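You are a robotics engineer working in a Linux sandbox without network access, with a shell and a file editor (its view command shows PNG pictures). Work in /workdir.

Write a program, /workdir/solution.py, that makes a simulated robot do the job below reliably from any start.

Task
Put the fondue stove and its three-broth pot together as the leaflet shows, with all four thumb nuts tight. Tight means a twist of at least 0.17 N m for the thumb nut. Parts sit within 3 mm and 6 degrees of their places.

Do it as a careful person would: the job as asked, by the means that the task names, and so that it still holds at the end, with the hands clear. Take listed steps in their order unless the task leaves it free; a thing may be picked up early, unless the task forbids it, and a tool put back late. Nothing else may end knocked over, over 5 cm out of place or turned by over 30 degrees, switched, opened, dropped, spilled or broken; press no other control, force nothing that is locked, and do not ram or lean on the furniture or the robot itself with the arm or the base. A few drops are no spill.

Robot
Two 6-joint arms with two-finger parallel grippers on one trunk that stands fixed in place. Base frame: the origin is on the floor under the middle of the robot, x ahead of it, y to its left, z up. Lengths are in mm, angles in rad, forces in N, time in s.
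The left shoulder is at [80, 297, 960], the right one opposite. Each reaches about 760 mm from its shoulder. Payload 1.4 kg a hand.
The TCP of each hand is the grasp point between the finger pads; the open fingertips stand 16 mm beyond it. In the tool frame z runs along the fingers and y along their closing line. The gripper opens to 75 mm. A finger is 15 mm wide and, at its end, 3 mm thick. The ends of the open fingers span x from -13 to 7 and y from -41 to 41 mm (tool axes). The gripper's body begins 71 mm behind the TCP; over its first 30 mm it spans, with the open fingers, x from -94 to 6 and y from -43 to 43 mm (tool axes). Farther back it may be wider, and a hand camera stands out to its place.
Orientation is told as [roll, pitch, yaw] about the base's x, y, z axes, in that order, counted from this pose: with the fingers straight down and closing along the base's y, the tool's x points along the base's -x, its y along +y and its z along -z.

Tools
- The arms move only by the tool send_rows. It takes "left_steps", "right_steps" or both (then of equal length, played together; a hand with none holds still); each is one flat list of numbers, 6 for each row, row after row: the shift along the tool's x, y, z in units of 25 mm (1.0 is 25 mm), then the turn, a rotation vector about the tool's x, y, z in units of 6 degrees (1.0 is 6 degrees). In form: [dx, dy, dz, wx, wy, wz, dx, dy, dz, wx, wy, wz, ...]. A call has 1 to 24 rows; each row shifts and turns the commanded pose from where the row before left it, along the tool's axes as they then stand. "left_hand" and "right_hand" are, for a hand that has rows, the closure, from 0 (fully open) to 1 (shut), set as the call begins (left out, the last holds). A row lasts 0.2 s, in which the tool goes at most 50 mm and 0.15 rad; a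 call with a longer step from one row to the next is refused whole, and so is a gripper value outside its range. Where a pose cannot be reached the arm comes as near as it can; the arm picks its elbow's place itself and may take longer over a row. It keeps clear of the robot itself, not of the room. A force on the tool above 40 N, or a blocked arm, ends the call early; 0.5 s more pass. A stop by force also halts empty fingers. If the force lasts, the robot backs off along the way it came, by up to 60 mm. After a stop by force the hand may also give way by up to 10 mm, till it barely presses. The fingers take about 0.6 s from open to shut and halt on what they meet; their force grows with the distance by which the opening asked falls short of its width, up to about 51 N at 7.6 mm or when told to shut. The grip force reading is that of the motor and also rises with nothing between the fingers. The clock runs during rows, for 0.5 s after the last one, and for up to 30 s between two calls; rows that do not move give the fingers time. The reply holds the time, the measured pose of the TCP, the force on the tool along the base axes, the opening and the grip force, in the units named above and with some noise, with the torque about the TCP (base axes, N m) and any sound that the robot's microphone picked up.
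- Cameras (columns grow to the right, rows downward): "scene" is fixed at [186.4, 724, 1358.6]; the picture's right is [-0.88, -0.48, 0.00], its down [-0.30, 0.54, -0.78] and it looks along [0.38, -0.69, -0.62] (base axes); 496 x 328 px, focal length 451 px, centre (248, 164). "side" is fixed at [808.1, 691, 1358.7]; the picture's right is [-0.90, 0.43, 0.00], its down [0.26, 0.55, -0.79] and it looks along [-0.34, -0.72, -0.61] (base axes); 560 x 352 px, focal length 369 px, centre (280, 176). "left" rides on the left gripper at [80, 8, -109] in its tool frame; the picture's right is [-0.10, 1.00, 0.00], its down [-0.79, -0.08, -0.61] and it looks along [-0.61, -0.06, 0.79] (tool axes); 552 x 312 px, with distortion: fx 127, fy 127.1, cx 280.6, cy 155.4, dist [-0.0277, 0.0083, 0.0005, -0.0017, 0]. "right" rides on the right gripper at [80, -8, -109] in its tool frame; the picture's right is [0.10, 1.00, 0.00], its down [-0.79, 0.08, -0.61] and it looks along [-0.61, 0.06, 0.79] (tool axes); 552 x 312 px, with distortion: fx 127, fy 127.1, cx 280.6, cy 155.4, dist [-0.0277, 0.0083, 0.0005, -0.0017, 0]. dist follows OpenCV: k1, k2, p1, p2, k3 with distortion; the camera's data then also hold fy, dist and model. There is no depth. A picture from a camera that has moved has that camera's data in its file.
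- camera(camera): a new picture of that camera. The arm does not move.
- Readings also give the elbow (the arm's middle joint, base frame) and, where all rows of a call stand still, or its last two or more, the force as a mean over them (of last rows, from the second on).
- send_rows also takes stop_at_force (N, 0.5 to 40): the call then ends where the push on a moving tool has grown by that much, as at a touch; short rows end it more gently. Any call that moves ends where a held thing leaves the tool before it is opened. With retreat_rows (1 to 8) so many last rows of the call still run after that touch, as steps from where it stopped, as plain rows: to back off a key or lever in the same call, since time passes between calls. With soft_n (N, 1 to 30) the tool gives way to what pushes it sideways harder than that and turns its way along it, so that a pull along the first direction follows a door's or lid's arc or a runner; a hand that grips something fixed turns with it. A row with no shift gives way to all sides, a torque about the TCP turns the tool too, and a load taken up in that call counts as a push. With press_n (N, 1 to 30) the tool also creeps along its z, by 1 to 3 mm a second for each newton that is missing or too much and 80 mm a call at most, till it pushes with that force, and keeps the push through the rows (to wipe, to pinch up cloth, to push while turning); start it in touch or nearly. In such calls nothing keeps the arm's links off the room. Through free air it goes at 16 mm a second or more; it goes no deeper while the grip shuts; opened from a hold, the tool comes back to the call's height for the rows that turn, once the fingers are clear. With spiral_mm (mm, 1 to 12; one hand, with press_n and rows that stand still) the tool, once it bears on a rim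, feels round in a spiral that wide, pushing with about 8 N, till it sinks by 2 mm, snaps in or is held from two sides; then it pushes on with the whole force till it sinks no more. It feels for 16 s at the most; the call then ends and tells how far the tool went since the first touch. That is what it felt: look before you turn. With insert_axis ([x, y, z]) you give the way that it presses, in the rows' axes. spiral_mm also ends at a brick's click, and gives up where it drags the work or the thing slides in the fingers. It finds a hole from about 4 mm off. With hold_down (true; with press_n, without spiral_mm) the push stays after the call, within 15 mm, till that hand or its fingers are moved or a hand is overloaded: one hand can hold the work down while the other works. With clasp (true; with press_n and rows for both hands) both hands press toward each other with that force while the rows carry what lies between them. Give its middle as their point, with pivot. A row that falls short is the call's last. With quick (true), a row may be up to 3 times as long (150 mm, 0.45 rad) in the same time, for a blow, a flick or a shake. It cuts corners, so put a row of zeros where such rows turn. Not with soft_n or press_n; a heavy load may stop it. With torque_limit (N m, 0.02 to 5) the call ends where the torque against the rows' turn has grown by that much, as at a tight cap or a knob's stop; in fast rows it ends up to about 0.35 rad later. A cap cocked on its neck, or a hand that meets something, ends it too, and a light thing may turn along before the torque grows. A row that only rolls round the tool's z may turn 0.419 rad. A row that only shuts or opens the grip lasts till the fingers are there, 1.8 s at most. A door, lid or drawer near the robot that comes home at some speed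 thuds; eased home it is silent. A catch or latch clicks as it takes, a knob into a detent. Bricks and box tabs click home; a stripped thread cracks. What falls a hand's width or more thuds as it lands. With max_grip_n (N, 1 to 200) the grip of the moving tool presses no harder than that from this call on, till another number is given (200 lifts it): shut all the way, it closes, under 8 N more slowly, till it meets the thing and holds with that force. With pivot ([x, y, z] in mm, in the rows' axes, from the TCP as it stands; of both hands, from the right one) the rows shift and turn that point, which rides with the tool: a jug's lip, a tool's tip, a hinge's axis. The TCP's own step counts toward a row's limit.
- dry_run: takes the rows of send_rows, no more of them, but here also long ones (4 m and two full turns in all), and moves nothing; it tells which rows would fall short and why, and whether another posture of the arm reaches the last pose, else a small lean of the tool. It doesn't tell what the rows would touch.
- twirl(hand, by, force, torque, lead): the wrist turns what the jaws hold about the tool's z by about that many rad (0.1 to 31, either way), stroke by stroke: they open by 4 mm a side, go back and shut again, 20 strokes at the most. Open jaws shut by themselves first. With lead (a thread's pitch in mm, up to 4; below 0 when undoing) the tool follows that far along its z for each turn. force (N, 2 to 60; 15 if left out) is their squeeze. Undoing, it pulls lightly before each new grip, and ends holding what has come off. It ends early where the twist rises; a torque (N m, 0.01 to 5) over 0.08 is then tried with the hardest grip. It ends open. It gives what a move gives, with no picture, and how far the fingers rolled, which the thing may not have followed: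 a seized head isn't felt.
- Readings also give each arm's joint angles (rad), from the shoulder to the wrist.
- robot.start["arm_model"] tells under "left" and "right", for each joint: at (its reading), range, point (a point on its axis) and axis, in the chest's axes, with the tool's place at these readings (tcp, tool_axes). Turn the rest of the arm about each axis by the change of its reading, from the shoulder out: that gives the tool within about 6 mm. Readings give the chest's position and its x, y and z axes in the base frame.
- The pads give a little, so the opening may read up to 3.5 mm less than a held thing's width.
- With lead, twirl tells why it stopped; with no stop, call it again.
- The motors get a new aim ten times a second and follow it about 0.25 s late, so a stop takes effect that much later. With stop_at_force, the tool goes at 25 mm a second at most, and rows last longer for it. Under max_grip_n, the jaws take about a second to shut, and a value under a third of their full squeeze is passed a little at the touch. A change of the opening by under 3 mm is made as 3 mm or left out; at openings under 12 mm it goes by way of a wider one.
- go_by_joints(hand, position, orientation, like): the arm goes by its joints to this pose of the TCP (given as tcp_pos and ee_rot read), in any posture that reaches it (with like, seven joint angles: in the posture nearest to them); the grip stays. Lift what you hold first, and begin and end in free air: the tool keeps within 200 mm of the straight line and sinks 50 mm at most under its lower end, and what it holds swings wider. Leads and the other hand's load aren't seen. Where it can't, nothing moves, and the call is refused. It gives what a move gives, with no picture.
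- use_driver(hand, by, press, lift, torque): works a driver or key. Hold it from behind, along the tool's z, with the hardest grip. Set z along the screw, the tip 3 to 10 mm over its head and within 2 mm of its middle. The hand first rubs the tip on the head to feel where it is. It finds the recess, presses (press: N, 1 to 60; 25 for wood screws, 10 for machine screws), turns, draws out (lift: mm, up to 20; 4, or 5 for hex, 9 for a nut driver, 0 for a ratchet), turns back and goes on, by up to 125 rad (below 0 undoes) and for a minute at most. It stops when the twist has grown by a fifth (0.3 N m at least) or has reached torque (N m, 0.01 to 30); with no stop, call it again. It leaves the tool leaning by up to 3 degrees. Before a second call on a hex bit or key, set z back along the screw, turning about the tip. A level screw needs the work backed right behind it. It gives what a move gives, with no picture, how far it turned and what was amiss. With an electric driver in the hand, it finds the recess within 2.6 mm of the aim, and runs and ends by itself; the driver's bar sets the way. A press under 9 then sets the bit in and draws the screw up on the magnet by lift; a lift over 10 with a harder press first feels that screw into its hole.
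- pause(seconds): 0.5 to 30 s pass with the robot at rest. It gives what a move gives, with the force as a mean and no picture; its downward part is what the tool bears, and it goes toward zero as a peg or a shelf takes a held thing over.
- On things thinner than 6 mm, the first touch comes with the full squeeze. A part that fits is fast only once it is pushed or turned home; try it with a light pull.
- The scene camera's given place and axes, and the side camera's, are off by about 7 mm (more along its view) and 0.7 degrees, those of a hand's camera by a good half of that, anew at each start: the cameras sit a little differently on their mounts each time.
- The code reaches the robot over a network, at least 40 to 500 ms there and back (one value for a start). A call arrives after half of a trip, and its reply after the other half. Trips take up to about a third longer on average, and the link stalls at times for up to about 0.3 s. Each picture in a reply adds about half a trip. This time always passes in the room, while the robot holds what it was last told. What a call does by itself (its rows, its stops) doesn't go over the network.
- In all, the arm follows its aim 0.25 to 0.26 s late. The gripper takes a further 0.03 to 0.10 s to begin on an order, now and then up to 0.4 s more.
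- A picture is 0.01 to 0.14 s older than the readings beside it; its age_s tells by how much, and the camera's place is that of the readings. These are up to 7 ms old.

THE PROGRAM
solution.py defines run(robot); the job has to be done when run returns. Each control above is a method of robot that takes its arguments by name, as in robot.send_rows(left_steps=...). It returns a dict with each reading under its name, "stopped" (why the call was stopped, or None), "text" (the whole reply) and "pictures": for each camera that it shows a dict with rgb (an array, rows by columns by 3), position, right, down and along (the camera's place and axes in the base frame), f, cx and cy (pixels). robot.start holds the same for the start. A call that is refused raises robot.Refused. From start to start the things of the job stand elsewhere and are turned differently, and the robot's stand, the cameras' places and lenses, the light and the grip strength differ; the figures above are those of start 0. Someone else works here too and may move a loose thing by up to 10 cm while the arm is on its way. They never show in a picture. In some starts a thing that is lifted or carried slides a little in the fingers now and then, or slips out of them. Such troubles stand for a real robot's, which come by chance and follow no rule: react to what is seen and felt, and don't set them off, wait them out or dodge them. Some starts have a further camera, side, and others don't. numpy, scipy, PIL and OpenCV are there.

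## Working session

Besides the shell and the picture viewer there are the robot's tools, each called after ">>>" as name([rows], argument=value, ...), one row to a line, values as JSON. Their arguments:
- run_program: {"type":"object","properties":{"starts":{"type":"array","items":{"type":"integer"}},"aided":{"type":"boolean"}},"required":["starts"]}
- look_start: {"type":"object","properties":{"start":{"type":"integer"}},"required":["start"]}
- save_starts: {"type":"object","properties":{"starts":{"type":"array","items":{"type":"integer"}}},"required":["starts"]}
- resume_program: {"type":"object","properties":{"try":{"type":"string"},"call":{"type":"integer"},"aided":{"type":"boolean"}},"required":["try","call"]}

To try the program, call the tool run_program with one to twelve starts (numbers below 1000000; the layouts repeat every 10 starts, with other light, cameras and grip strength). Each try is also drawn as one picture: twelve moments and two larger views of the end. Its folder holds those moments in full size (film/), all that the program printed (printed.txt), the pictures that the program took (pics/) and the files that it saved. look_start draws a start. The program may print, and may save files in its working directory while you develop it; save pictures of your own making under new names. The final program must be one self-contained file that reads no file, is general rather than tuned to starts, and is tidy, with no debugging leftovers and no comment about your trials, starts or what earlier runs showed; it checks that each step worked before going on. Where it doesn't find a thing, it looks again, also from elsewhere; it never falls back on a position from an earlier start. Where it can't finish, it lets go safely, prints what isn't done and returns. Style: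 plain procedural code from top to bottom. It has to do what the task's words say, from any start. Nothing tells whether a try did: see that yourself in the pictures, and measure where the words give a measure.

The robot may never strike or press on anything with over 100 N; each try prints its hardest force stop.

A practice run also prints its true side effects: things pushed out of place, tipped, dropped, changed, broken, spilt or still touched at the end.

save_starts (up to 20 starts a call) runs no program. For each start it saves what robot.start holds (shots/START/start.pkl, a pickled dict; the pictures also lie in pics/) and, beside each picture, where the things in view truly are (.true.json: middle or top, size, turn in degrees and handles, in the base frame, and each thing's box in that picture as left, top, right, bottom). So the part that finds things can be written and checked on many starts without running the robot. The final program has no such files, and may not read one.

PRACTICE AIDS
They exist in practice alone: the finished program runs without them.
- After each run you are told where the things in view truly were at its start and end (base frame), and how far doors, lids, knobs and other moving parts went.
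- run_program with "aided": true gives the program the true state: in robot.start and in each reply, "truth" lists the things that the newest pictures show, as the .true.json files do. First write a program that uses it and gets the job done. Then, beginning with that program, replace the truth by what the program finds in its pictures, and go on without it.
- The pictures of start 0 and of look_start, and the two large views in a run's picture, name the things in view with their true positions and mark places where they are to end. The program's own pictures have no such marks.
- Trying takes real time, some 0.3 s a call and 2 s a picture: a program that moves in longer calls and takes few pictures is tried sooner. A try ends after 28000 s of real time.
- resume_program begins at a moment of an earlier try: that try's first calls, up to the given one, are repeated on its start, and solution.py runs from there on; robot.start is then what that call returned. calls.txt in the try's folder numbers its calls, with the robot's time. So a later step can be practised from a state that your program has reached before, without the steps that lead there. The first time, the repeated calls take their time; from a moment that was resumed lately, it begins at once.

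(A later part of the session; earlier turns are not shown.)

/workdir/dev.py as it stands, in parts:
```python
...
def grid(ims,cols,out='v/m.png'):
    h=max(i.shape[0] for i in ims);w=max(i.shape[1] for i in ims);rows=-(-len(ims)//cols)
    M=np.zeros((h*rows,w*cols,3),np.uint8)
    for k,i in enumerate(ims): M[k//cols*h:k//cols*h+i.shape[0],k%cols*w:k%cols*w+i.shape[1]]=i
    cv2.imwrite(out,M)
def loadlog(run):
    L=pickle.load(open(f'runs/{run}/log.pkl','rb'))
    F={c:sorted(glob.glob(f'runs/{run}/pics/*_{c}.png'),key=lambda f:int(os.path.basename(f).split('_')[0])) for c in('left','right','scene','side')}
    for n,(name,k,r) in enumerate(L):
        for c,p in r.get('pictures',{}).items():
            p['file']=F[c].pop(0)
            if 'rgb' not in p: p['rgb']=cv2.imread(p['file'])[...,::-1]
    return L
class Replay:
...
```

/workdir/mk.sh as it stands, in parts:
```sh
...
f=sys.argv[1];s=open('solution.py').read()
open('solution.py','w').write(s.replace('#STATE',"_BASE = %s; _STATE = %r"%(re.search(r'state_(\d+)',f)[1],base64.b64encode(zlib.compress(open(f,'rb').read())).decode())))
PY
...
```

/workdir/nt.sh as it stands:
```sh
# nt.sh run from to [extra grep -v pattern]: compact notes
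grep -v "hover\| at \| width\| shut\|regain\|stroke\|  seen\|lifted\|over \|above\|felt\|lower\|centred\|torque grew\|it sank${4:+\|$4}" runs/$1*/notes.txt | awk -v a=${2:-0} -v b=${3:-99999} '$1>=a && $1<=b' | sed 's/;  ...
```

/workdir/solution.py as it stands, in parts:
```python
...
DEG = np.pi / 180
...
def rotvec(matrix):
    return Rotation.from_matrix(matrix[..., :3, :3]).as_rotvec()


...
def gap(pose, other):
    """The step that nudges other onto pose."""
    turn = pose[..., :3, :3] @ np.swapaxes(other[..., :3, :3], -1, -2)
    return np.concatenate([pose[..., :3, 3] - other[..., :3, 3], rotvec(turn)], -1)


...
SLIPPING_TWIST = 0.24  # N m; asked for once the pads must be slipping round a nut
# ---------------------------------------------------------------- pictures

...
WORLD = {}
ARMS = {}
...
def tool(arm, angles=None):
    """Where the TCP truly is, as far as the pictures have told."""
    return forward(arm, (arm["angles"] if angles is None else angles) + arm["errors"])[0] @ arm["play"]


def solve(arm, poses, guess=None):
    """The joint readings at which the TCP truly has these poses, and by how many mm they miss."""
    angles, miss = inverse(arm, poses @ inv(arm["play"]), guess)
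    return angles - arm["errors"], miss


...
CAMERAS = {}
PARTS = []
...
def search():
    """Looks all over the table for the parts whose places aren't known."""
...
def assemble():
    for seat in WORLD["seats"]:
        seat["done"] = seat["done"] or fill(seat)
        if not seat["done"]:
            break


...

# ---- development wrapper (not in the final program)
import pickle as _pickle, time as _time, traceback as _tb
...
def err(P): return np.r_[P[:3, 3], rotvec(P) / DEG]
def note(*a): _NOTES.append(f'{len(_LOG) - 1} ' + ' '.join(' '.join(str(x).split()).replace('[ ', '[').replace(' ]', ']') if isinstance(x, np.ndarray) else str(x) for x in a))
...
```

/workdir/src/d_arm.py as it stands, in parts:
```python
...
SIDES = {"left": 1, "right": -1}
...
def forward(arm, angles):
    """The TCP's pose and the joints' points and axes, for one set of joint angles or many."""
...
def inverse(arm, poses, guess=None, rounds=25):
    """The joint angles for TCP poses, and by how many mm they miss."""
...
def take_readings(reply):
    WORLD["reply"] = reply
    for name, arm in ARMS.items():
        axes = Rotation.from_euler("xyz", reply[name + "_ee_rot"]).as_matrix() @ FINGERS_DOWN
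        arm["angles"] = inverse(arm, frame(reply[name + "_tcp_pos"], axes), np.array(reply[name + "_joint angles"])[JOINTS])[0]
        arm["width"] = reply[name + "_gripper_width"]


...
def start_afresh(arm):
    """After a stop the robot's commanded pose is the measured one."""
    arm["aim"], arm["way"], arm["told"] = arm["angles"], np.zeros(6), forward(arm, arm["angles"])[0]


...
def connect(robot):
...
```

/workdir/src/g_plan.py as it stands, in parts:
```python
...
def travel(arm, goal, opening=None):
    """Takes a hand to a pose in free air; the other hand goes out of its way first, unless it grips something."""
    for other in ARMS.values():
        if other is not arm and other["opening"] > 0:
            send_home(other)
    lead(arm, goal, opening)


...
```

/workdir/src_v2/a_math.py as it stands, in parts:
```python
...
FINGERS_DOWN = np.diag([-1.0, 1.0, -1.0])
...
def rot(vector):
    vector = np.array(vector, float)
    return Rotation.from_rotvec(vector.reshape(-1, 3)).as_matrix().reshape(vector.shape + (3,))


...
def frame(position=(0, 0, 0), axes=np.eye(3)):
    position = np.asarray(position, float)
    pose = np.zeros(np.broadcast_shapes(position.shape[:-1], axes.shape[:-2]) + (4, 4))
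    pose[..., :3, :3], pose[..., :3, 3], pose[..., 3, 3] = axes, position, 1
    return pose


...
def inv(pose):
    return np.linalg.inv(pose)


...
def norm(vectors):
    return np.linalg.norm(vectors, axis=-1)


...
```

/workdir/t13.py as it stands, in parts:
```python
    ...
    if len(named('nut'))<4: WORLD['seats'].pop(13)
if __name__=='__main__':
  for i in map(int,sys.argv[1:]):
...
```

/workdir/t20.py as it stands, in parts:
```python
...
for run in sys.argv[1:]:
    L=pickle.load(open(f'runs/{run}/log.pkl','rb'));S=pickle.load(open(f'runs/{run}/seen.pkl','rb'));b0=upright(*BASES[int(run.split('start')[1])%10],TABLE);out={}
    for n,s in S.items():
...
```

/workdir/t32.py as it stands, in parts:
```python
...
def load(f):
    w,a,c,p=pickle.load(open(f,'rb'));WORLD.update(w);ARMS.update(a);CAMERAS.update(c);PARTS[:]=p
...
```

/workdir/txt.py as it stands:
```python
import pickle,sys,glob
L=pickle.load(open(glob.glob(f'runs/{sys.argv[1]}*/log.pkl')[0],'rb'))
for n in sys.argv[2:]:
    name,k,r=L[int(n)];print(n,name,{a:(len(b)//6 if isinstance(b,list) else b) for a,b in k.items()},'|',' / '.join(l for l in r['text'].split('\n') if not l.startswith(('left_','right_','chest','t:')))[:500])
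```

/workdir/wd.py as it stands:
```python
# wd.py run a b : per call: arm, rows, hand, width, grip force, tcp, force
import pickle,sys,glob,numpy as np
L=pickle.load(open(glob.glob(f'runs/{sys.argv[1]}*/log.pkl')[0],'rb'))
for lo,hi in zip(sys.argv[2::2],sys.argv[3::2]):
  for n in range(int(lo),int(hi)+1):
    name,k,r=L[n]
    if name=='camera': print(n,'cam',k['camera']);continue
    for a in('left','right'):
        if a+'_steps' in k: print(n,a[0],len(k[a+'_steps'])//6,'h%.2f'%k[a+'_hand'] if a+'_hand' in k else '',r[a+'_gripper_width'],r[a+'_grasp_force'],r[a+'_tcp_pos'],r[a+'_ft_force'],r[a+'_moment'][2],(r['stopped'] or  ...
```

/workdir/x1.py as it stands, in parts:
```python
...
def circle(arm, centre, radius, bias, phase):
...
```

View /workdir/v/m.png

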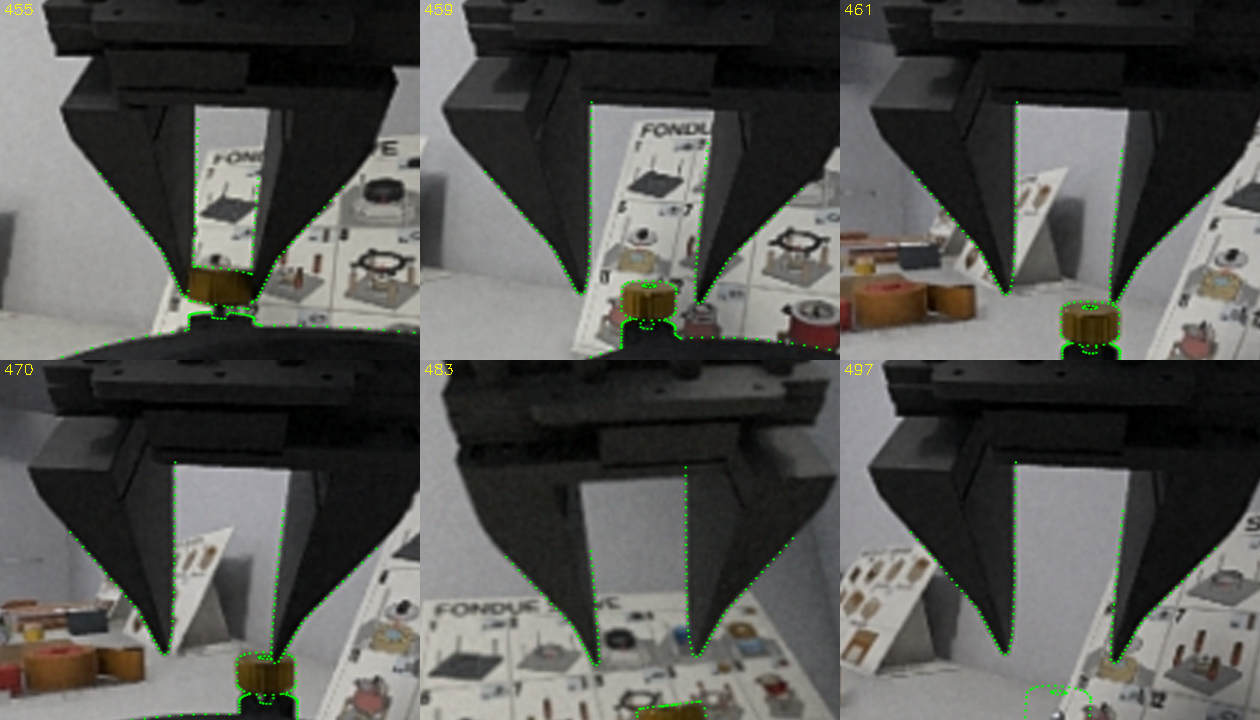

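```bash
cd /workdir && export OMP_NUM_THREADS=1 OPENBLAS_NUM_THREADS=1; cat > rp.py <<'E'
# exec(open('rp.py').read()); replay(run, upto) : replays a run's own program from its last checkpoint till call upto (exclusive)
import pickle,glob,os,re,sys,time
def _loadlog(run):
    L=pickle.load(open(f'runs/{run}/log.pkl','rb'))
    F={c:sorted(glob.glob(f'runs/{run}/pics/*_{c}.png'),key=lambda f:int(os.path.basename(f).split('_')[0])) for c in('left','right','scene','side')}
    for name,k,r in L:
        for c,p in r.get('pictures',{}).items(): p['file']=F[c].pop(0)
    return L
class _R:
    Refused=RuntimeError
    def __init__(s,L,n,upto,each): s.L,s.n,s.upto,s.each=L,n,upto,each;s.start=L[0][2]
    def __getattr__(s,name):
        def f(**k):
            s.n+=1
            if s.each: s.each(s.n,name,k)
            if s.n>=s.upto or s.L[s.n][0]!=name: raise SystemExit(s.n)
            r=s.L[s.n][2]
            for p in r.get('pictures',{}).values(): p['rgb']=cv2.imread(p['file'])[...,::-1]
            return r
        return f
def replay(run,upto,each=None,patch='',frm=None):
    global R
    exec(open(f'runs/{run}/solution.py').read().split('# ---- development wrapper')[0]+'\nimport traceback as _tb\ndef err(P): return np.r_[P[:3, 3], rotvec(P) / DEG]\ndef note(*a): pass\n'+patch,globals())
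    np.set_printoptions(precision=1,suppress=True,linewidth=170)
    L=_loadlog(run);n=max(k for k in (int(re.search(r'state_(\d+)',f)[1]) for f in glob.glob(f'runs/{run}/state_*.pkl')) if k<(frm or upto))
    w,a,c,p=pickle.load(open(f'runs/{run}/state_{n}.pkl','rb'));R=_R(L,n,upto,each);WORLD.clear();WORLD.update(w,robot=R,reply=L[n][2]);ARMS.update(a);CAMERAS.update(c);PARTS[:]=p
    try: assemble()
    except SystemExit as e:
        if e.code!=upto: print('replay diverged at',e.code)
E
cat > v/a.py <<'E'
exec(open('rp.py').read())
P='''
_g=glide
def glide(goals,*a,**k):
    for n,ps in goals.items():
        arm=ARMS[n];q,m=solve(arm,ps[-1],arm["angles"]);g=gap(ps[-1],tool(arm))/[1,1,1,DEG,DEG,DEG]
        if R.n>=FROM: print(R.n+1,n[0],"gap",g,"miss %.1f"%m,"q",q/DEG,"now",arm["angles"]/DEG,'lag',arm['lag'][:,3:].ravel()/DEG)
    return _g(goals,*a,**k)
'''
FROM=int(sys.argv[2]);replay(sys.argv[1],int(sys.argv[3]),patch=P);print(ARMS['right']['range']/DEG)
E
python v/a.py 015_start34 459 475; python v/a.py 015_start37 545 552
```

```text
462 r gap [ 18.5   9.2 -18.6   2.4  -5.6   0.8] miss 0.0 q [ 16.5  62.5  44.8  33.5  59.2 -30.3] now [ 16.4  62.3  38.3  46.2  60.1 -30. ] lag [-1.7 -1.8  0.1  0.8  0.1  0.6]
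463 r gap [21.   8.7  5.2  2.2 -5.1 -0.6] miss 0.0 q [ 16.5  62.5  44.8  33.5  59.2 -30.3] now [ 16.4  61.5  45.2  40.2  59.1 -31.3] lag [-1.7 -1.8  0.6  0.8  0.   0.2]
464 r gap [20.1  8.6  7.5  1.9 -4.7 -0.6] miss 0.0 q [ 16.5  62.5  44.8  33.5  59.2 -30.3] now [ 16.3  61.3  46.4  38.8  59.  -31.2] lag [-1.7 -1.8  0.6  0.8  0.   0.2]
Trouble with the nut: the fingers miss a nut
466 r gap [0.  0.  0.3 0.  0.  0. ] miss 0.0 q [ 16.2  62.4  43.8  39.7  60.3 -31.1] now [ 16.2  62.4  43.9  39.7  60.3 -31.1] lag [-1.7 -1.8  0.6  0.8  0.   0.2]
468 r gap [ 0.  0. 42.  0.  0.  0.] miss 0.0 q [ 16.2  63.7  30.8  54.   59.1 -31.5] now [ 16.2  62.3  43.1  43.   59.1 -31.5] lag [-1.7 -1.8  0.6  0.8  0.   0.2]
471 r gap [ 23.9   7.1 -14.5   1.2  -6.6  -0.9] miss 0.0 q [ 16.6  63.4  43.   34.   59.7 -29.5] now [ 16.3  63.3  37.1  46.9  58.4 -30. ] lag [-1.7 -1.3  0.4  0.8  0.1  0.2]
472 r gap [26.9  7.3  2.8  1.8 -6.7 -0.5] miss 0.0 q [ 16.6  63.4  43.   34.   59.7 -29.5] now [ 16.6  62.   43.4  42.1  59.2 -29.8] lag [-1.7 -1.1  0.5  0.8  0.1  0.2]
473 r gap [26.5  6.9  4.5  2.  -7.1 -0.1] miss 0.0 q [ 16.6  63.4  43.   34.   59.7 -29.5] now [ 16.7  62.6  42.4  42.7  59.6 -29.3] lag [-1.7 -1.1  0.4  0.8  0.1  0.2]
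Trouble with the nut: the fingers miss a nut
475 r gap [0.  0.  0.3 0.  0.  0. ] miss 0.0 q [ 16.4  62.4  43.6  40.4  60.2 -29.3] now [ 16.4  62.4  43.7  40.3  60.2 -29.3] lag [-1.7 -1.   0.4  0.8  0.1  0.2]
[[-148.  -88.    2.  -88.    2. -118.]
 [ 173.  118.  175.   88.  178.  118.]]
548 l gap [ -6.8 -12.    1.   -0.6   0.2  69.5] miss 0.0 q [ 31.8  59.3  51.1  25.6 120.8  28.7] now [ 18.4  59.6  50.8  25.4  60.1 -30.7] lag [-1.1 -0.8 -1.1  1.1  0.   0.6]
549 l gap [ 19.8 -17.4   4.3  -6.9  -5.1   1. ] miss 0.0 q [ 31.8  59.3  51.1  25.6 120.8  28.7] now [ 32.   58.8  50.6  33.  122.7  25.7] lag [-1.1 -2.2  0.9  1.1  0.   1.2]
550 l gap [ 20.3 -17.6   7.7  -5.6  -5.   -1. ] miss 0.0 q [ 31.8  59.3  51.1  25.6 120.8  28.7] now [ 32.   59.2  50.5  33.3 123.2  28.3] lag [-1.1 -3.4  1.   1.1  1.2  1.2]
Trouble with the nut: the fingers miss a nut
552 l gap [0.  0.  0.3 0.  0.  0. ] miss 0.0 q [ 32.   58.6  52.1  30.9 121.2  29.7] now [ 32.   58.6  52.1  30.9 121.2  29.7] lag [-1.1 -3.4  0.8  1.1  1.2  1.2]
[[-148.  -88.    2.  -88.    2. -118.]
 [ 173.  118.  175.   88.  178.  118.]]
```

```bash
cd /workdir && export OMP_NUM_THREADS=1 OPENBLAS_NUM_THREADS=1; python txt.py 015_start34 454; cat > v/a.py <<'E'
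import pickle,glob,re,collections,numpy as np
C=collections.Counter()
for f in sorted(glob.glob('runs/015*/log.pkl')):
    L=pickle.load(open(f,'rb'))
    for n,(name,k,r) in enumerate(L):
        if 'spiral_mm' in k:
            t=' / '.join(l for l in r['text'].split('\n') if not l.startswith(('left','right','chest','t:')))
            C[re.sub(r'-?\d+(\.\d+)?','#',t).replace('left','X').replace('right','X')[:420]]+=1
for t,c in C.most_common(): print(c,t)
E
python v/a.py; python t18.py 015_start34 right 450 462
```

```text
454 send_rows {'right_steps': 2, 'press_n': 2, 'spiral_mm': 5, 'insert_axis': 0} | right joints allow a turn about the tool's z of: [1.92, -2.094] / the right tool went since the first touch: [-1.1, -0.7, -0.3]
49 the X tool went since the first touch: [#, #, #]
27 the X tool went since the first touch: [#, #, #] / stopped in row # (X hand): it sank and bears again, or is held from two sides; the commanded pose is now the measured one
7 
450 cmd .08 -.68 -.12 | got .08 -.12 -.19 .32 .17 .06 | lag 1.5 -.1 -2.2 3.2 | d -.3 .3 1.8
451 cmd .01 .03 -.48 | got -.04 .00 -.49 .60 -.15 -.03 | lag 1.5 -.1 -2.2 2.7 | d -.1 -.1 1.9
452 cmd -.02 .78 -.18 | got .08 .63 -1.21 .30 -.01 -.03 | lag 1.4 .1 -1.2 2.3 | d 2.3 2.0 .8
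454 cmd -.00 -.00 .00 | got -.63 -5.45 16.06 -16.30 -1.17 .87 | lag 2.0 5.5 -17.3 18.6 | d -2.5 -4.1 -11.2
456 cmd .18 -1.97 3.10 | got .19 -.72 1.50 -1.48 -.19 .00 | lag 2.0 4.3 -15.7 18.9 | d -1.7 2.1 1.2
457 cmd .00 .00 -.00 | got .08 -.24 .27 2.56 -.04 -.21 | lag 1.9 4.5 -15.9 16.3 | d -9.0 -3.0 -6.1
458 cmd .32 .80 -11.11 | got .26 -1.09 -6.71 13.71 -.14 -.01 | lag 2.0 6.4 -20.3 14.6 | d -16.2 -3.5 23.2
460 cmd -6.55 12.87 -23.15 | got -6.87 13.26 -26.29 20.70 -30.89 -32.92 | lag 2.3 6.0 -17.2 12.3 | d 12.1 -3.4 4.2
462 cmd -.04 -1.41 7.73 | got -.08 -1.15 7.73 -6.08 -1.04 -1.34 | lag 2.4 5.7 -17.2 9.7 | d -4.2 .0 -24.2
```

```bash
cd /workdir && export OMP_NUM_THREADS=1 OPENBLAS_NUM_THREADS=1; cat > v/a.py <<'E'
exec(open('dev.py').read())
np.set_printoptions(precision=1)
def P(r,a): return frame(r[a+'_tcp_pos'],Rotation.from_euler('xyz',r[a+'_ee_rot']).as_matrix()@FINGERS_DOWN)
def step(T,k,a):
    for row in np.reshape(k[a+'_steps'],(-1,6)): T=T@frame(row[:3]*25,rot(row[3:]*6*DEG))
    return T
U=[1,1,1,DEG,DEG,DEG];out=[]
for f in sorted(glob.glob('runs/015*/log.pkl')):
    L=pickle.load(open(f,'rb'))
    for a in SIDES:
        C=[(n,k,r) for n,(name,k,r) in enumerate(L) if name=='send_rows' and a+'_steps' in k]
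        for i,(n,k,r) in enumerate(C):
            if 'spiral_mm' not in k or r['stopped']: continue
            T=P(r,a);M=P(C[i-1][2],a);res=[]
            for m,k2,r2 in C[i+1:i+25]:
                if r2['stopped'] or 'out of reach' in r2['text'] or 'spiral_mm' in k2: break
                T=step(T,k2,a)
                if len(k2[a+'_steps'])>=6*5 and k2.get(a+'_hand',1)<1: res.append(gap(P(r,a)@inv(T)@P(r2,a),P(r,a))/U)
            if res: out.append((f[9:16],n,gap(P(r,a),M)/U,np.array(r[a+'_ft_force']),res[0],'since' in r['text']))
out.sort(key=lambda o:-norm(o[2][3:]))
for o in out[:14]+out[-4:]: print(o[0][-2:],o[1],'moved',o[2],'F',o[3],'later',o[4],o[5])
A=np.array([o[2][3:] for o in out]);B=np.array([o[4][3:] for o in out]);print(len(out),np.sum(A*B)/np.sum(A*A))
E
python v/a.py
```

```text
33 564 moved [ 47.   24.7 -34.8   5.2 -11.2   1.2] F [-4.9 -1.7  1.9] later [ 1.9  1.5  1.4  0.3 -0.5  0.2] False
36 1183 moved [  3.1   1.2 -30.4  -5.6   3.5  -0.3] F [-3.2 -0.5 -2.9] later [ 0.7  0.4  1.6 -0.2 -0.7  0.8] True
34 454 moved [ -2.5  -4.1 -11.2   3.6  -4.7  -0.4] F [ 0.6 -0.2 -0.4] later [-11.7  -0.6 -12.7   0.2   5.1  -0.7] True
30 43 moved [ -1.2   7.2 -12.8  -3.9  -2.1   2.9] F [-5.8 -0.5  8.5] later [  5.9  -0.1 -12.    3.    0.5   1.2] True
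33 153 moved [  0.8  -4.7 -25.9   3.3  -2.4   2.1] F [4.9 4.3 1.7] later [-11.4 -10.1  -9.3  -1.8   3.6  -1. ] True
33 184 moved [  0.2  -7.7 -16.2   3.1  -3.1   1. ] F [3.4 3.8 5.6] later [-16.6  -3.7 -12.5  -0.4   4.9  -1.1] True
34 416 moved [ -0.1   8.  -25.6  -2.9  -2.8  -1. ] F [-2.2 -3.3 -2.7] later [ 9.   3.2  1.5  1.6 -1.5 -0.1] True
36 992 moved [ -0.6   1.  -12.1   2.1   1.2  -2.8] F [-6.4  9.2  2.4] later [-0.6 -1.2 -4.2 -0.6 -1.5  0.7] True
38 508 moved [ -2.9  -2.7 -10.5   1.1  -3.5   0. ] F [ 5.4 -0.8  2.3] later [-6.2  2.1 -7.5  1.2  2.4 -0.8] True
37 675 moved [-3.6  8.4 -4.7 -2.3 -2.1 -1.5] F [-3.7 -7.2  4.9] later [  8.5   3.6 -12.8   2.2  -1.3   1.2] True
39 190 moved [ 0.  -5.6  0.8  2.9 -1.3  0.7] F [2.5 3.2 5. ] later [-0.5 -3.9  2.4 -2.8 -1.5  1.4] True
33 1430 moved [ 2.8  3.2 -8.6  0.3  1.3  3. ] F [-6.2 -5.  -5.1] later [-0.2 -5.1 11.1 -4.9 -1.8 -2.4] True
38 187 moved [ 2.2 -3.1 -1.7  2.2 -0.3  2.3] F [2.1 3.2 1.8] later [ 5.6 -5.6 -4.8 -1.9 -1.4 -0.4] True
30 231 moved [  4.5  10.7 -12.3  -2.2   1.2   0.4] F [-3.9 -1.2  1.7] later [ 1.2  7.8 -6.3  2.9  0.3  2.1] True
38 324 moved [  0.8   1.  -80.3  -0.1   0.2   0.1] F [-1.1  0.2  0.5] later [ 1.4  2.2 -0.4 -0.1  0.3 -0.3] False
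38 443 moved [  0.3   1.6 -56.4   0.1  -0.    0.2] F [0.2 0.5 2.4] later [-0.8  1.3 -5.3  1.   0.5 -0.2] True
33 380 moved [ -1.1  -0.4 -78.5  -0.1   0.1  -0.1] F [-2.1  1.7  1.9] later [ 2.4 -3.8 -5.1  0.2 -0.4 -0.6] True
34 388 moved [ -1.6  -1.9 -67.8   0.1  -0.1   0.1] F [-2.4  3.6  1.9] later [-2.8 -3.  -2.  -0.3  0.7 -0.1] True
39 -0.3242038880571604
```

```bash
cd /workdir && export OMP_NUM_THREADS=1 OPENBLAS_NUM_THREADS=1; cat > t33.py <<'E'
# lag (told - measured) against joint torque from the force reading
exec(open('dev.py').read())
def series(run):
    L=pickle.load(open(f'runs/{run}/log.pkl','rb'));R=Replay(L);connect(R);out=[];clean={a:True for a in ARMS}
    for n,(name,k,r) in enumerate(L):
        if name!='send_rows': continue
        take_readings(r)
        for a,arm in ARMS.items():
            if a+'_steps' not in k: continue
            for row in np.reshape(k[a+'_steps'],(-1,6)): arm['told']=arm['told']@frame(row[:3]*25,rot(row[3:]*6*DEG))
            ev=''
            if r['stopped'] or 'out of reach' in r['text']: start_afresh(arm);clean[a]=True;ev='stop' if r['stopped'] else 'reach'
            elif 'spiral_mm' in k: start_afresh(arm);clean[a]=False;ev='spiral'
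            P,pts,ax=forward(arm,arm['angles']);F=np.array(r[a+'_ft_force']);M=np.array(r[a+'_moment'])
            tau=np.cross(ax,P[:3,3]-pts)@F/1000+ax@M
            out.append(dict(n=n,a=a,clean=clean[a],ev=ev,lag=(inverse(arm,arm['told'],arm['angles'])[0]-arm['angles'])/DEG,tau=tau,F=F,q=arm['angles'].copy(),told=arm['told'].copy(),rows=len(k[a+'_steps'])//6,t=r['t']))
    return out
if __name__=='__main__':
    D={s:series(f'015_start{s}') for s in (31,34,37,39)};pickle.dump(D,open('/tmp/ser.pkl','wb'))
    import matplotlib;matplotlib.use('Agg');import matplotlib.pyplot as plt
    fig,A=plt.subplots(2,6,figsize=(15,5.5))
    for i,s in enumerate((31,37)):
        for j in range(6):
            for cl,c in((False,'r'),(True,'b')):
                X=np.array([(o['tau'][j],o['lag'][j]) for o in D[s] if o['clean']==cl and not o['ev']]);A[i,j].plot(*X.T,c+'.',ms=2)
    plt.tight_layout();plt.savefig('v/m.png',dpi=85)
E
python t33.py
```

```text
Traceback (most recent call last):
  File "/workdir/t33.py", line 20, in <module>
    import matplotlib;matplotlib.use('Agg');import matplotlib.pyplot as plt
    ^^^^^^^^^^^^^^^^^
ModuleNotFoundError: No module named 'matplotlib'
```

View /workdir/v/m.png

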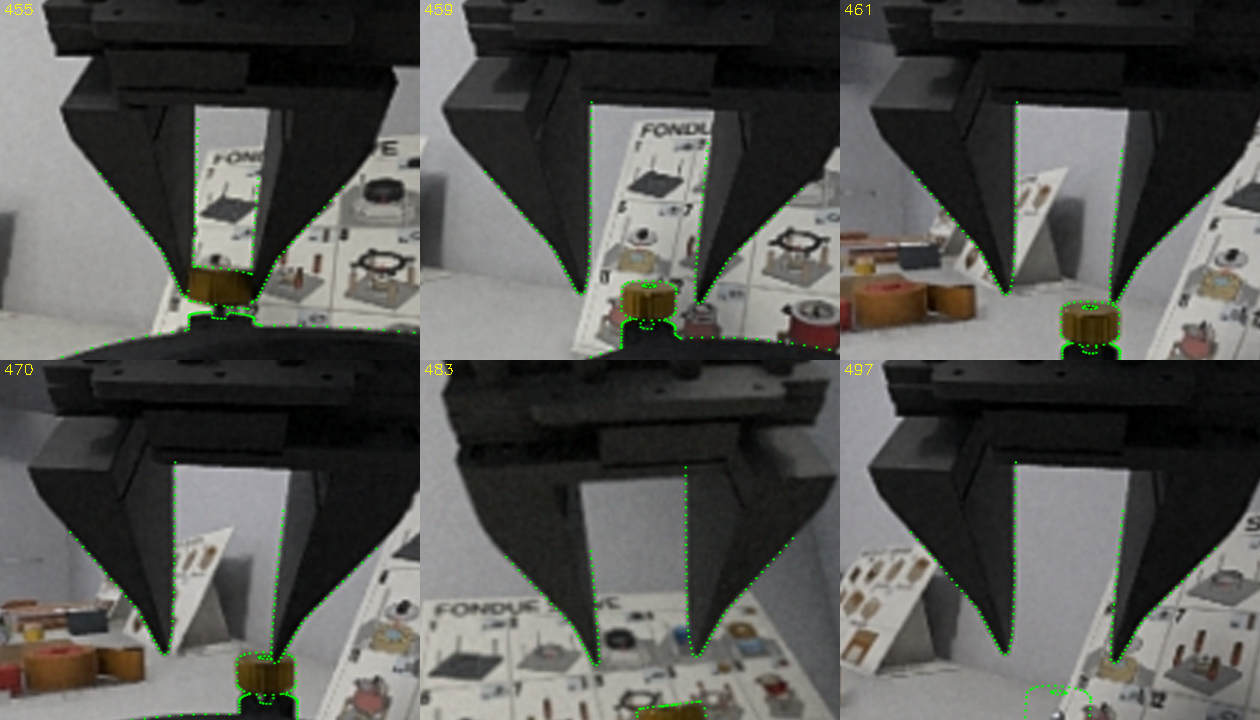

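```bash
cd /workdir && export OMP_NUM_THREADS=1 OPENBLAS_NUM_THREADS=1; cat >> dev.py <<'E'
def scatter(groups,xr,yr,title='',size=200):
    im=np.full((size,size,3),255,np.uint8);f=lambda x,y:(int((x-xr[0])/(xr[1]-xr[0])*size),int(size-(y-yr[0])/(yr[1]-yr[0])*size))
    cv2.line(im,f(xr[0],0),f(xr[1],0),(200,)*3);cv2.line(im,f(0,yr[0]),f(0,yr[1]),(200,)*3);cv2.rectangle(im,(0,0),(size-1,size-1),(0,0,0))
    for X,c in zip(groups,((0,0,255),(255,0,0),(0,160,0),(0,0,0))):
        for x,y in X: cv2.circle(im,f(x,y),1,c,-1)
    cv2.putText(im,title,(3,12),0,.4,(0,0,0));return im
E
sed -i '/import matplotlib/,$d' t33.py; cat > v/a.py <<'E'
exec(open('dev.py').read())
D=pickle.load(open('/tmp/ser.pkl','rb'));ims=[]
for s in (31,37):
    for j in range(6):
        x=[5,8,6,3,1,.5][j];ims.append(scatter([[(o['tau'][j],o['lag'][j]) for o in D[s] if o['clean']==cl and not o['ev']] for cl in(False,True)],(-x,x),(-6,6),f'{s} J{j} x{x} y6'))
grid(ims,6)
E
python v/a.py
```

```text
(no output)
```

View /workdir/v/m.png

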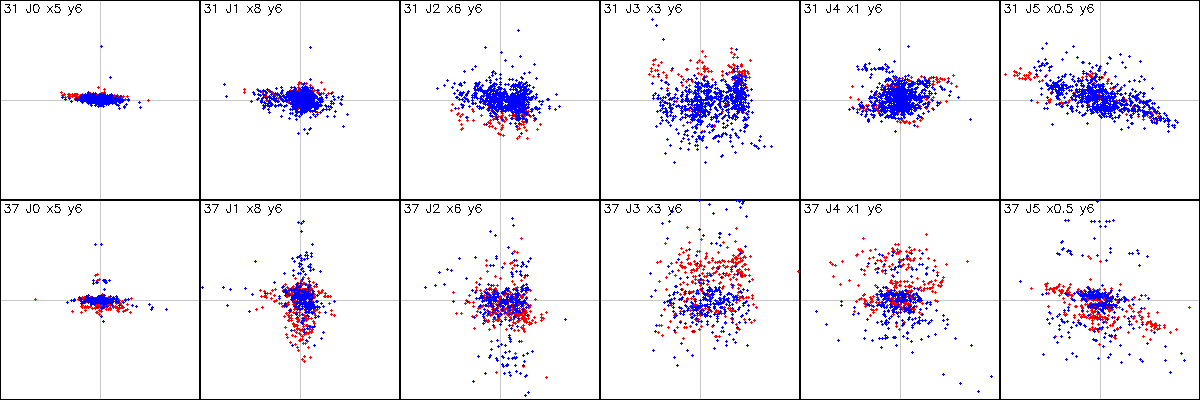

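```bash
cd /workdir && export OMP_NUM_THREADS=1 OPENBLAS_NUM_THREADS=1; cat > v/a.py <<'E'
exec(open('dev.py').read())
np.set_printoptions(precision=1)
D=pickle.load(open('/tmp/ser.pkl','rb'))
for s,a,lo,hi in ((37,'right',553,579),(37,'left',529,540),(37,'left',592,604)):
  for o in D[s]:
    if o['a']==a and lo<=o['n']<=hi: print(o['n'],o['rows'],o['ev'],o['lag'],'F',o['F'].round(),'q',o['q']/DEG)
E
python v/a.py
```

```text
557 24  [-0.1  1.7 -2.7  3.4 -0.   0.1] F [-2. -0. -0.] q [ 24.8  67.2  23.9  40.   63.7 -22.3]
558 2  [-0.1  0.2 -1.2 -0.2 -0.1  0.1] F [6. 2. 0.] q [ 24.9  69.   28.9  35.6  63.9 -22.3]
560 3  [-0.1  0.8 -1.2  1.9 -0.9 -0.1] F [-3. -1.  0.] q [ 25.4  74.2  21.5  35.6  63.4 -22.2]
561 3  [-0.2 -0.1 -1.2  1.3 -0.7 -0.3] F [-20. -10.  -1.] q [ 25.3  75.4  21.4  37.   62.9 -22.6]
562 3  [-0.1 -2.3  2.1 -2.5  0.   0.1] F [-3. -2. -2.] q [ 25.3  76.8  18.   39.   63.  -22.5]
563 1  [-0.1  0.9 -2.4  1.4 -0.4  0.1] F [-3. -2. -0.] q [ 25.3  73.5  22.6  35.   63.4 -22.5]
564 9  [-0.2 -0.3  1.8 -3.5  0.4  0.6] F [-3. -1. 10.] q [ 34.4  66.9  36.6  29.8 107.   17.1]
565 1  [-0.2 -0.   0.6 -0.8 -0.5  0.4] F [-0.  0.  1.] q [ 34.4  66.6  37.9  27.1 107.9  17.3]
566 9  [-0.2  0.6  0.9  4.6 -0.4 -1. ] F [ 0. -0.  9.] q [ 25.1  74.4  20.3  33.4  62.7 -21.7]
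567 5  [-0.1  0.6 -1.4  3.7  0.6 -0.5] F [4. 3. 1.] q [ 25.4  74.7  23.5  36.8  62.6 -22.8]
568 3  [-0.1 -2.7  4.4 -2.9  0.5  0.2] F [-1.  0. -2.] q [ 25.3  78.   16.7  39.3  62.7 -22.8]
569 1  [-0.1 -2.7  4.1 -2.6 -0.1  0.2] F [2. 1. 0.] q [ 25.3  78.1  17.   39.   63.3 -22.7]
570 9 stop [0. 0. 0. 0. 0. 0.] F [-3.  3. -8.] q [ 27.3  66.7  38.6  31.3  73.  -15.1]
571 1  [-0.   0.1  0.2  2.4  1.4  0.7] F [3. 1. 0.] q [ 27.4  66.6  38.4  28.8  71.6 -15.8]
573 3  [ 0.2  0.9 -0.2  1.5  0.7  2.1] F [-5. -2. -1.] q [ 25.   68.   32.9  34.2  60.8 -26.3]
574 3  [ 0.2 -0.4  2.3 -1.7  1.8  3. ] F [-6. -2.  0.] q [ 25.2  69.9  29.9  31.1  60.5 -25.9]
575 4  [ 0.3  0.7 -0.6  1.7  2.1  3.1] F [4. 1. 1.] q [ 25.3  66.5  33.5  33.1  61.4 -24.2]
576 1  [ 0.3  0.9 -1.1  1.6  1.9  3.1] F [-2. -1. -2.] q [ 25.3  66.3  34.   33.3  61.6 -24.1]
577 2  [ 0.2  0.6 -1.   1.6  1.8  2.8] F [7. 3. 0.] q [ 25.3  65.7  35.5  34.1  61.6 -24.1]
578 1  [ 0.3  0.9 -0.4  1.4  1.9  2.8] F [-6. -3. -1.] q [ 25.2  65.4  34.9  34.3  61.5 -24.1]
579 5  [ 0.2  4.6 -8.3  5.4  1.8  2.9] F [-4. -2.  0.] q [ 25.1  67.1  23.2  45.5  61.5 -24.2]
529 11  [-0.   0.5 -0.7  1.9  0.8  0.4] F [ 2. -0.  1.] q [ 32.   60.3  49.2  27.1 121.   28.9]
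530 1  [-0.   0.4 -1.   1.7  0.4 -0.6] F [-5.  3.  0.] q [ 32.   60.4  49.5  27.3 121.4  29.9]
531 12 stop [0. 0. 0. 0. 0. 0.] F [-3.  2.  0.] q [ 30.9  57.1  56.1  21.4 116.2  25.6]
532 1  [-0.  -0.2  0.5 -0.3 -1.2 -0.9] F [-3.  4.  0.] q [ 30.9  57.2  55.6  21.7 117.5  26.4]
534 2  [-0.   0.4 -0.2  0.6 -0.9 -0.7] F [-5.  4. -0.] q [ 31.5  59.6  50.4  26.8 121.7  29.3]
535 3  [-0.1 -0.8  0.9 -1.4 -2.1 -1.8] F [ 3. -2.  0.] q [ 31.5  59.5  49.9  27.2 121.8  29.4]
536 3  [-0.1 -0.6  0.7 -1.3 -2.2 -1.7] F [ 0.  1. -1.] q [ 31.5  59.4  51.2  25.2 121.8  29.3]
537 1  [-0.1 -0.6  0.6 -0.8 -1.5 -1.8] F [ 4. -1. -0.] q [ 31.5  59.3  51.3  24.8 121.2  29.4]
538 24  [-0.4  0.3 -1.4  2.2 -2.2 -2.1] F [-0. -1. -0.] q [25.  51.  68.6  7.5 90.5 -0.3]
539 24  [-0.3  1.9 -3.5  3.9 -1.5 -2. ] F [-6. -2.  0.] q [ 18.7  59.9  50.   26.   60.1 -29.7]
540 1  [-0.3  1.8 -3.4  3.9 -1.5 -2. ] F [-1. -1. -0.] q [ 18.7  60.   49.9  26.1  60.1 -29.7]
592 3  [-0.  -1.6  2.8 -2.4 -1.4 -1.6] F [-2.  2. -1.] q [ 30.5  63.   38.   39.7 118.6  32.6]
593 3  [-0.  -0.8  2.  -2.8 -2.3 -2.6] F [-6.  3. -0.] q [ 30.3  64.3  40.9  37.4 118.5  32.5]
594 1  [ 0.1 -0.7  1.8 -1.9 -2.3 -2.8] F [ 2. -4.  6.] q [ 30.2  64.2  41.1  36.6 118.5  32.7]
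595 11 stop [0. 0. 0. 0. 0. 0.] F [-5.  3.  0.] q [ 29.8  61.7  45.5  33.6 115.7  28.8]
596 1  [-0.1 -0.4  0.9 -0.2 -1.4 -2.2] F [-6.  4.  0.] q [ 29.9  62.   44.6  33.7 117.1  31. ]
598 2  [ 0.  -1.6  1.6 -0.3 -1.  -2.4] F [-0.  0. -2.] q [ 30.7  61.5  43.8  35.6 119.   34.8]
599 3  [-0.1 -0.8  1.5 -0.1 -1.4 -3.6] F [-6.  4. -0.] q [ 30.8  62.   43.9  35.8 119.4  34.7]
600 2  [-0.2 -1.7  1.9 -0.5 -2.2 -3.5] F [ 1. -0. -1.] q [ 30.8  61.7  43.4  36.5 119.3  34.6]
601 1  [-0.1 -1.9  2.5 -1.4 -2.3 -3.3] F [-3.  4. -2.] q [ 30.8  61.9  42.9  37.4 119.4  34.4]
602 24  [-0.3 -0.2 -1.5  1.4 -3.2 -3.5] F [ 2. -0. -0.] q [25.3 50.4 67.4 13.4 92.7  2.1]
603 24  [-0.1  2.9 -6.3  6.8 -2.3 -4.4] F [-5.  1.  0.] q [ 19.5  55.9  56.7  24.3  64.7 -27.2]
604 1  [-0.1  2.7 -5.7  6.6 -1.8 -3.5] F [-7.  1. -0.] q [ 19.5  56.   56.2  24.5  64.3 -28. ]
```

```bash
cd /workdir && export OMP_NUM_THREADS=1 OPENBLAS_NUM_THREADS=1
cat > v/dump.py <<'E'
exec(open('rp.py').read())
FREE={};LOAD={}
P='''
_l=learn_lag
def learn_lag(arm,travel):
    FREE[R.n,arm["name"]]=dict(way=arm["way"].copy(),travel=travel.copy(),aim=arm["aim"].copy(),lag=arm["lag"].copy(),told=arm["told"].copy());_l(arm,travel)
def print(*a): pass
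'''
def each(n,name,k):
    for a,arm in ARMS.items(): LOAD[n,a]=arm['load'] and arm['load']['kind']
for s,upto in zip(sys.argv[1::2],sys.argv[2::2]):
    FREE.clear();LOAD.clear();replay(f'015_start{s}',int(upto),each,P,frm=16);pickle.dump((FREE,LOAD),open(f'/tmp/free{s}.pkl','wb'))
E
(python v/dump.py 31 1144 34 590 > /tmp/d1.txt 2>&1 &); (python v/dump.py 37 790 38 1300 > /tmp/d2.txt 2>&1 &); bash nt.sh 015_start32; python wd.py 015_start32 54 68
```

```text
15 survey bas52 pot41 rin66 tin60 cov57 cup74 snu66 dis45 gua46 leg61 leg58 leg57 leg52 nut66 nut59 nut58 nut57 div54
15 draw base 695 [650 14.7 740 0 0 0] [-33 -15 0]
38  drawn base 0.92/232 [-27.3 -10.3 1.5] [621.4 4.8 740 -0 0 1.4]
38 fit dish [621.4 4.8] left cost 5.9 tilt 45 
46   find near dish 0.36 [0 0] lean 0
46 TROUBLE the dish was not where it had been 
51   search [('dish', (0.47), [779.0, 413.0, 750.0])]
51 hook dish [737 397.9] left cost 9.0 tilt 55 
56 STOP  4 (left hand): the arm was blocked (hand on something outside)
56 TROUBLE  4 (left hand): the arm was blocked (hand on something outside) 
60 hook dish [746.4 407.5] left cost 12.9 tilt 55 
67 TROUBLE no grip takes the dish to its place 
70 TROUBLE no grip takes the dish to its place 
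73 TROUBLE no grip takes the dish to its place 
76 TROUBLE no grip takes the dish to its place 
79 TROUBLE no grip takes the dish to its place 
79 TROUBLE no grip takes the dish to its place 
79 TROUBLE no grip takes the dish to its place 
79 TROUBLE no grip takes the dish to its place 
79 TROUBLE no grip takes the dish to its place 
54 l 5 h0.96 3.8 0.1 [756.4, 381.5, 823.2] [-4.2, -0.9, 0.6] 0.01 
55 cam left
56 l 4  3.8 0.0 [788.5, 389.4, 830.7] [-0.7, -0.3, -0.7] 0.03 (left hand): the arm was blocked (hand on s
57 l 2  3.8 0.0 [782.3, 389.6, 810.1] [-6.5, -1.1, -2.0] 0.0 (left hand): the force on the tool passed i
58 l 2  3.8 0.1 [785.4, 390.9, 826.7] [0.0, 0.1, 0.1] 0.03 
59 l 1 h0.74 20.0 0.0 [783.6, 390.5, 821.3] [5.9, 1.0, -2.1] 0.01 
60 l 5  20.0 0.1 [786.2, 394.5, 881.6] [0.8, 0.4, -0.3] 0.03 
61 l 8 h0.96 3.8 0.1 [774.4, 396.0, 836.2] [-5.4, -1.6, 0.3] 0.03 
62 cam left
63 l 5  3.8 0.1 [767.1, 391.2, 792.7] [4.3, 0.4, -0.1] 0.03 (left hand): the force on the tool passed i
64 l 2  3.8 0.0 [769.6, 391.1, 783.6] [-4.6, -1.6, -3.4] -0.03 (left hand): the force on the tool passed i
65 l 2  3.8 0.0 [762.2, 389.6, 778.8] [4.7, 0.4, -1.7] -0.02 
66 l 1 h0.74 19.7 0.1 [765.5, 390.9, 785.6] [-5.2, 0.1, -0.1] -0.01 
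67 l 5  19.7 0.0 [765.7, 389.0, 835.4] [-0.8, 0.7, -1.2] -0.03 
68 l 2  19.7 0.1 [754.9, 388.4, 825.1] [5.1, 0.6, -0.6] 0.04 
```

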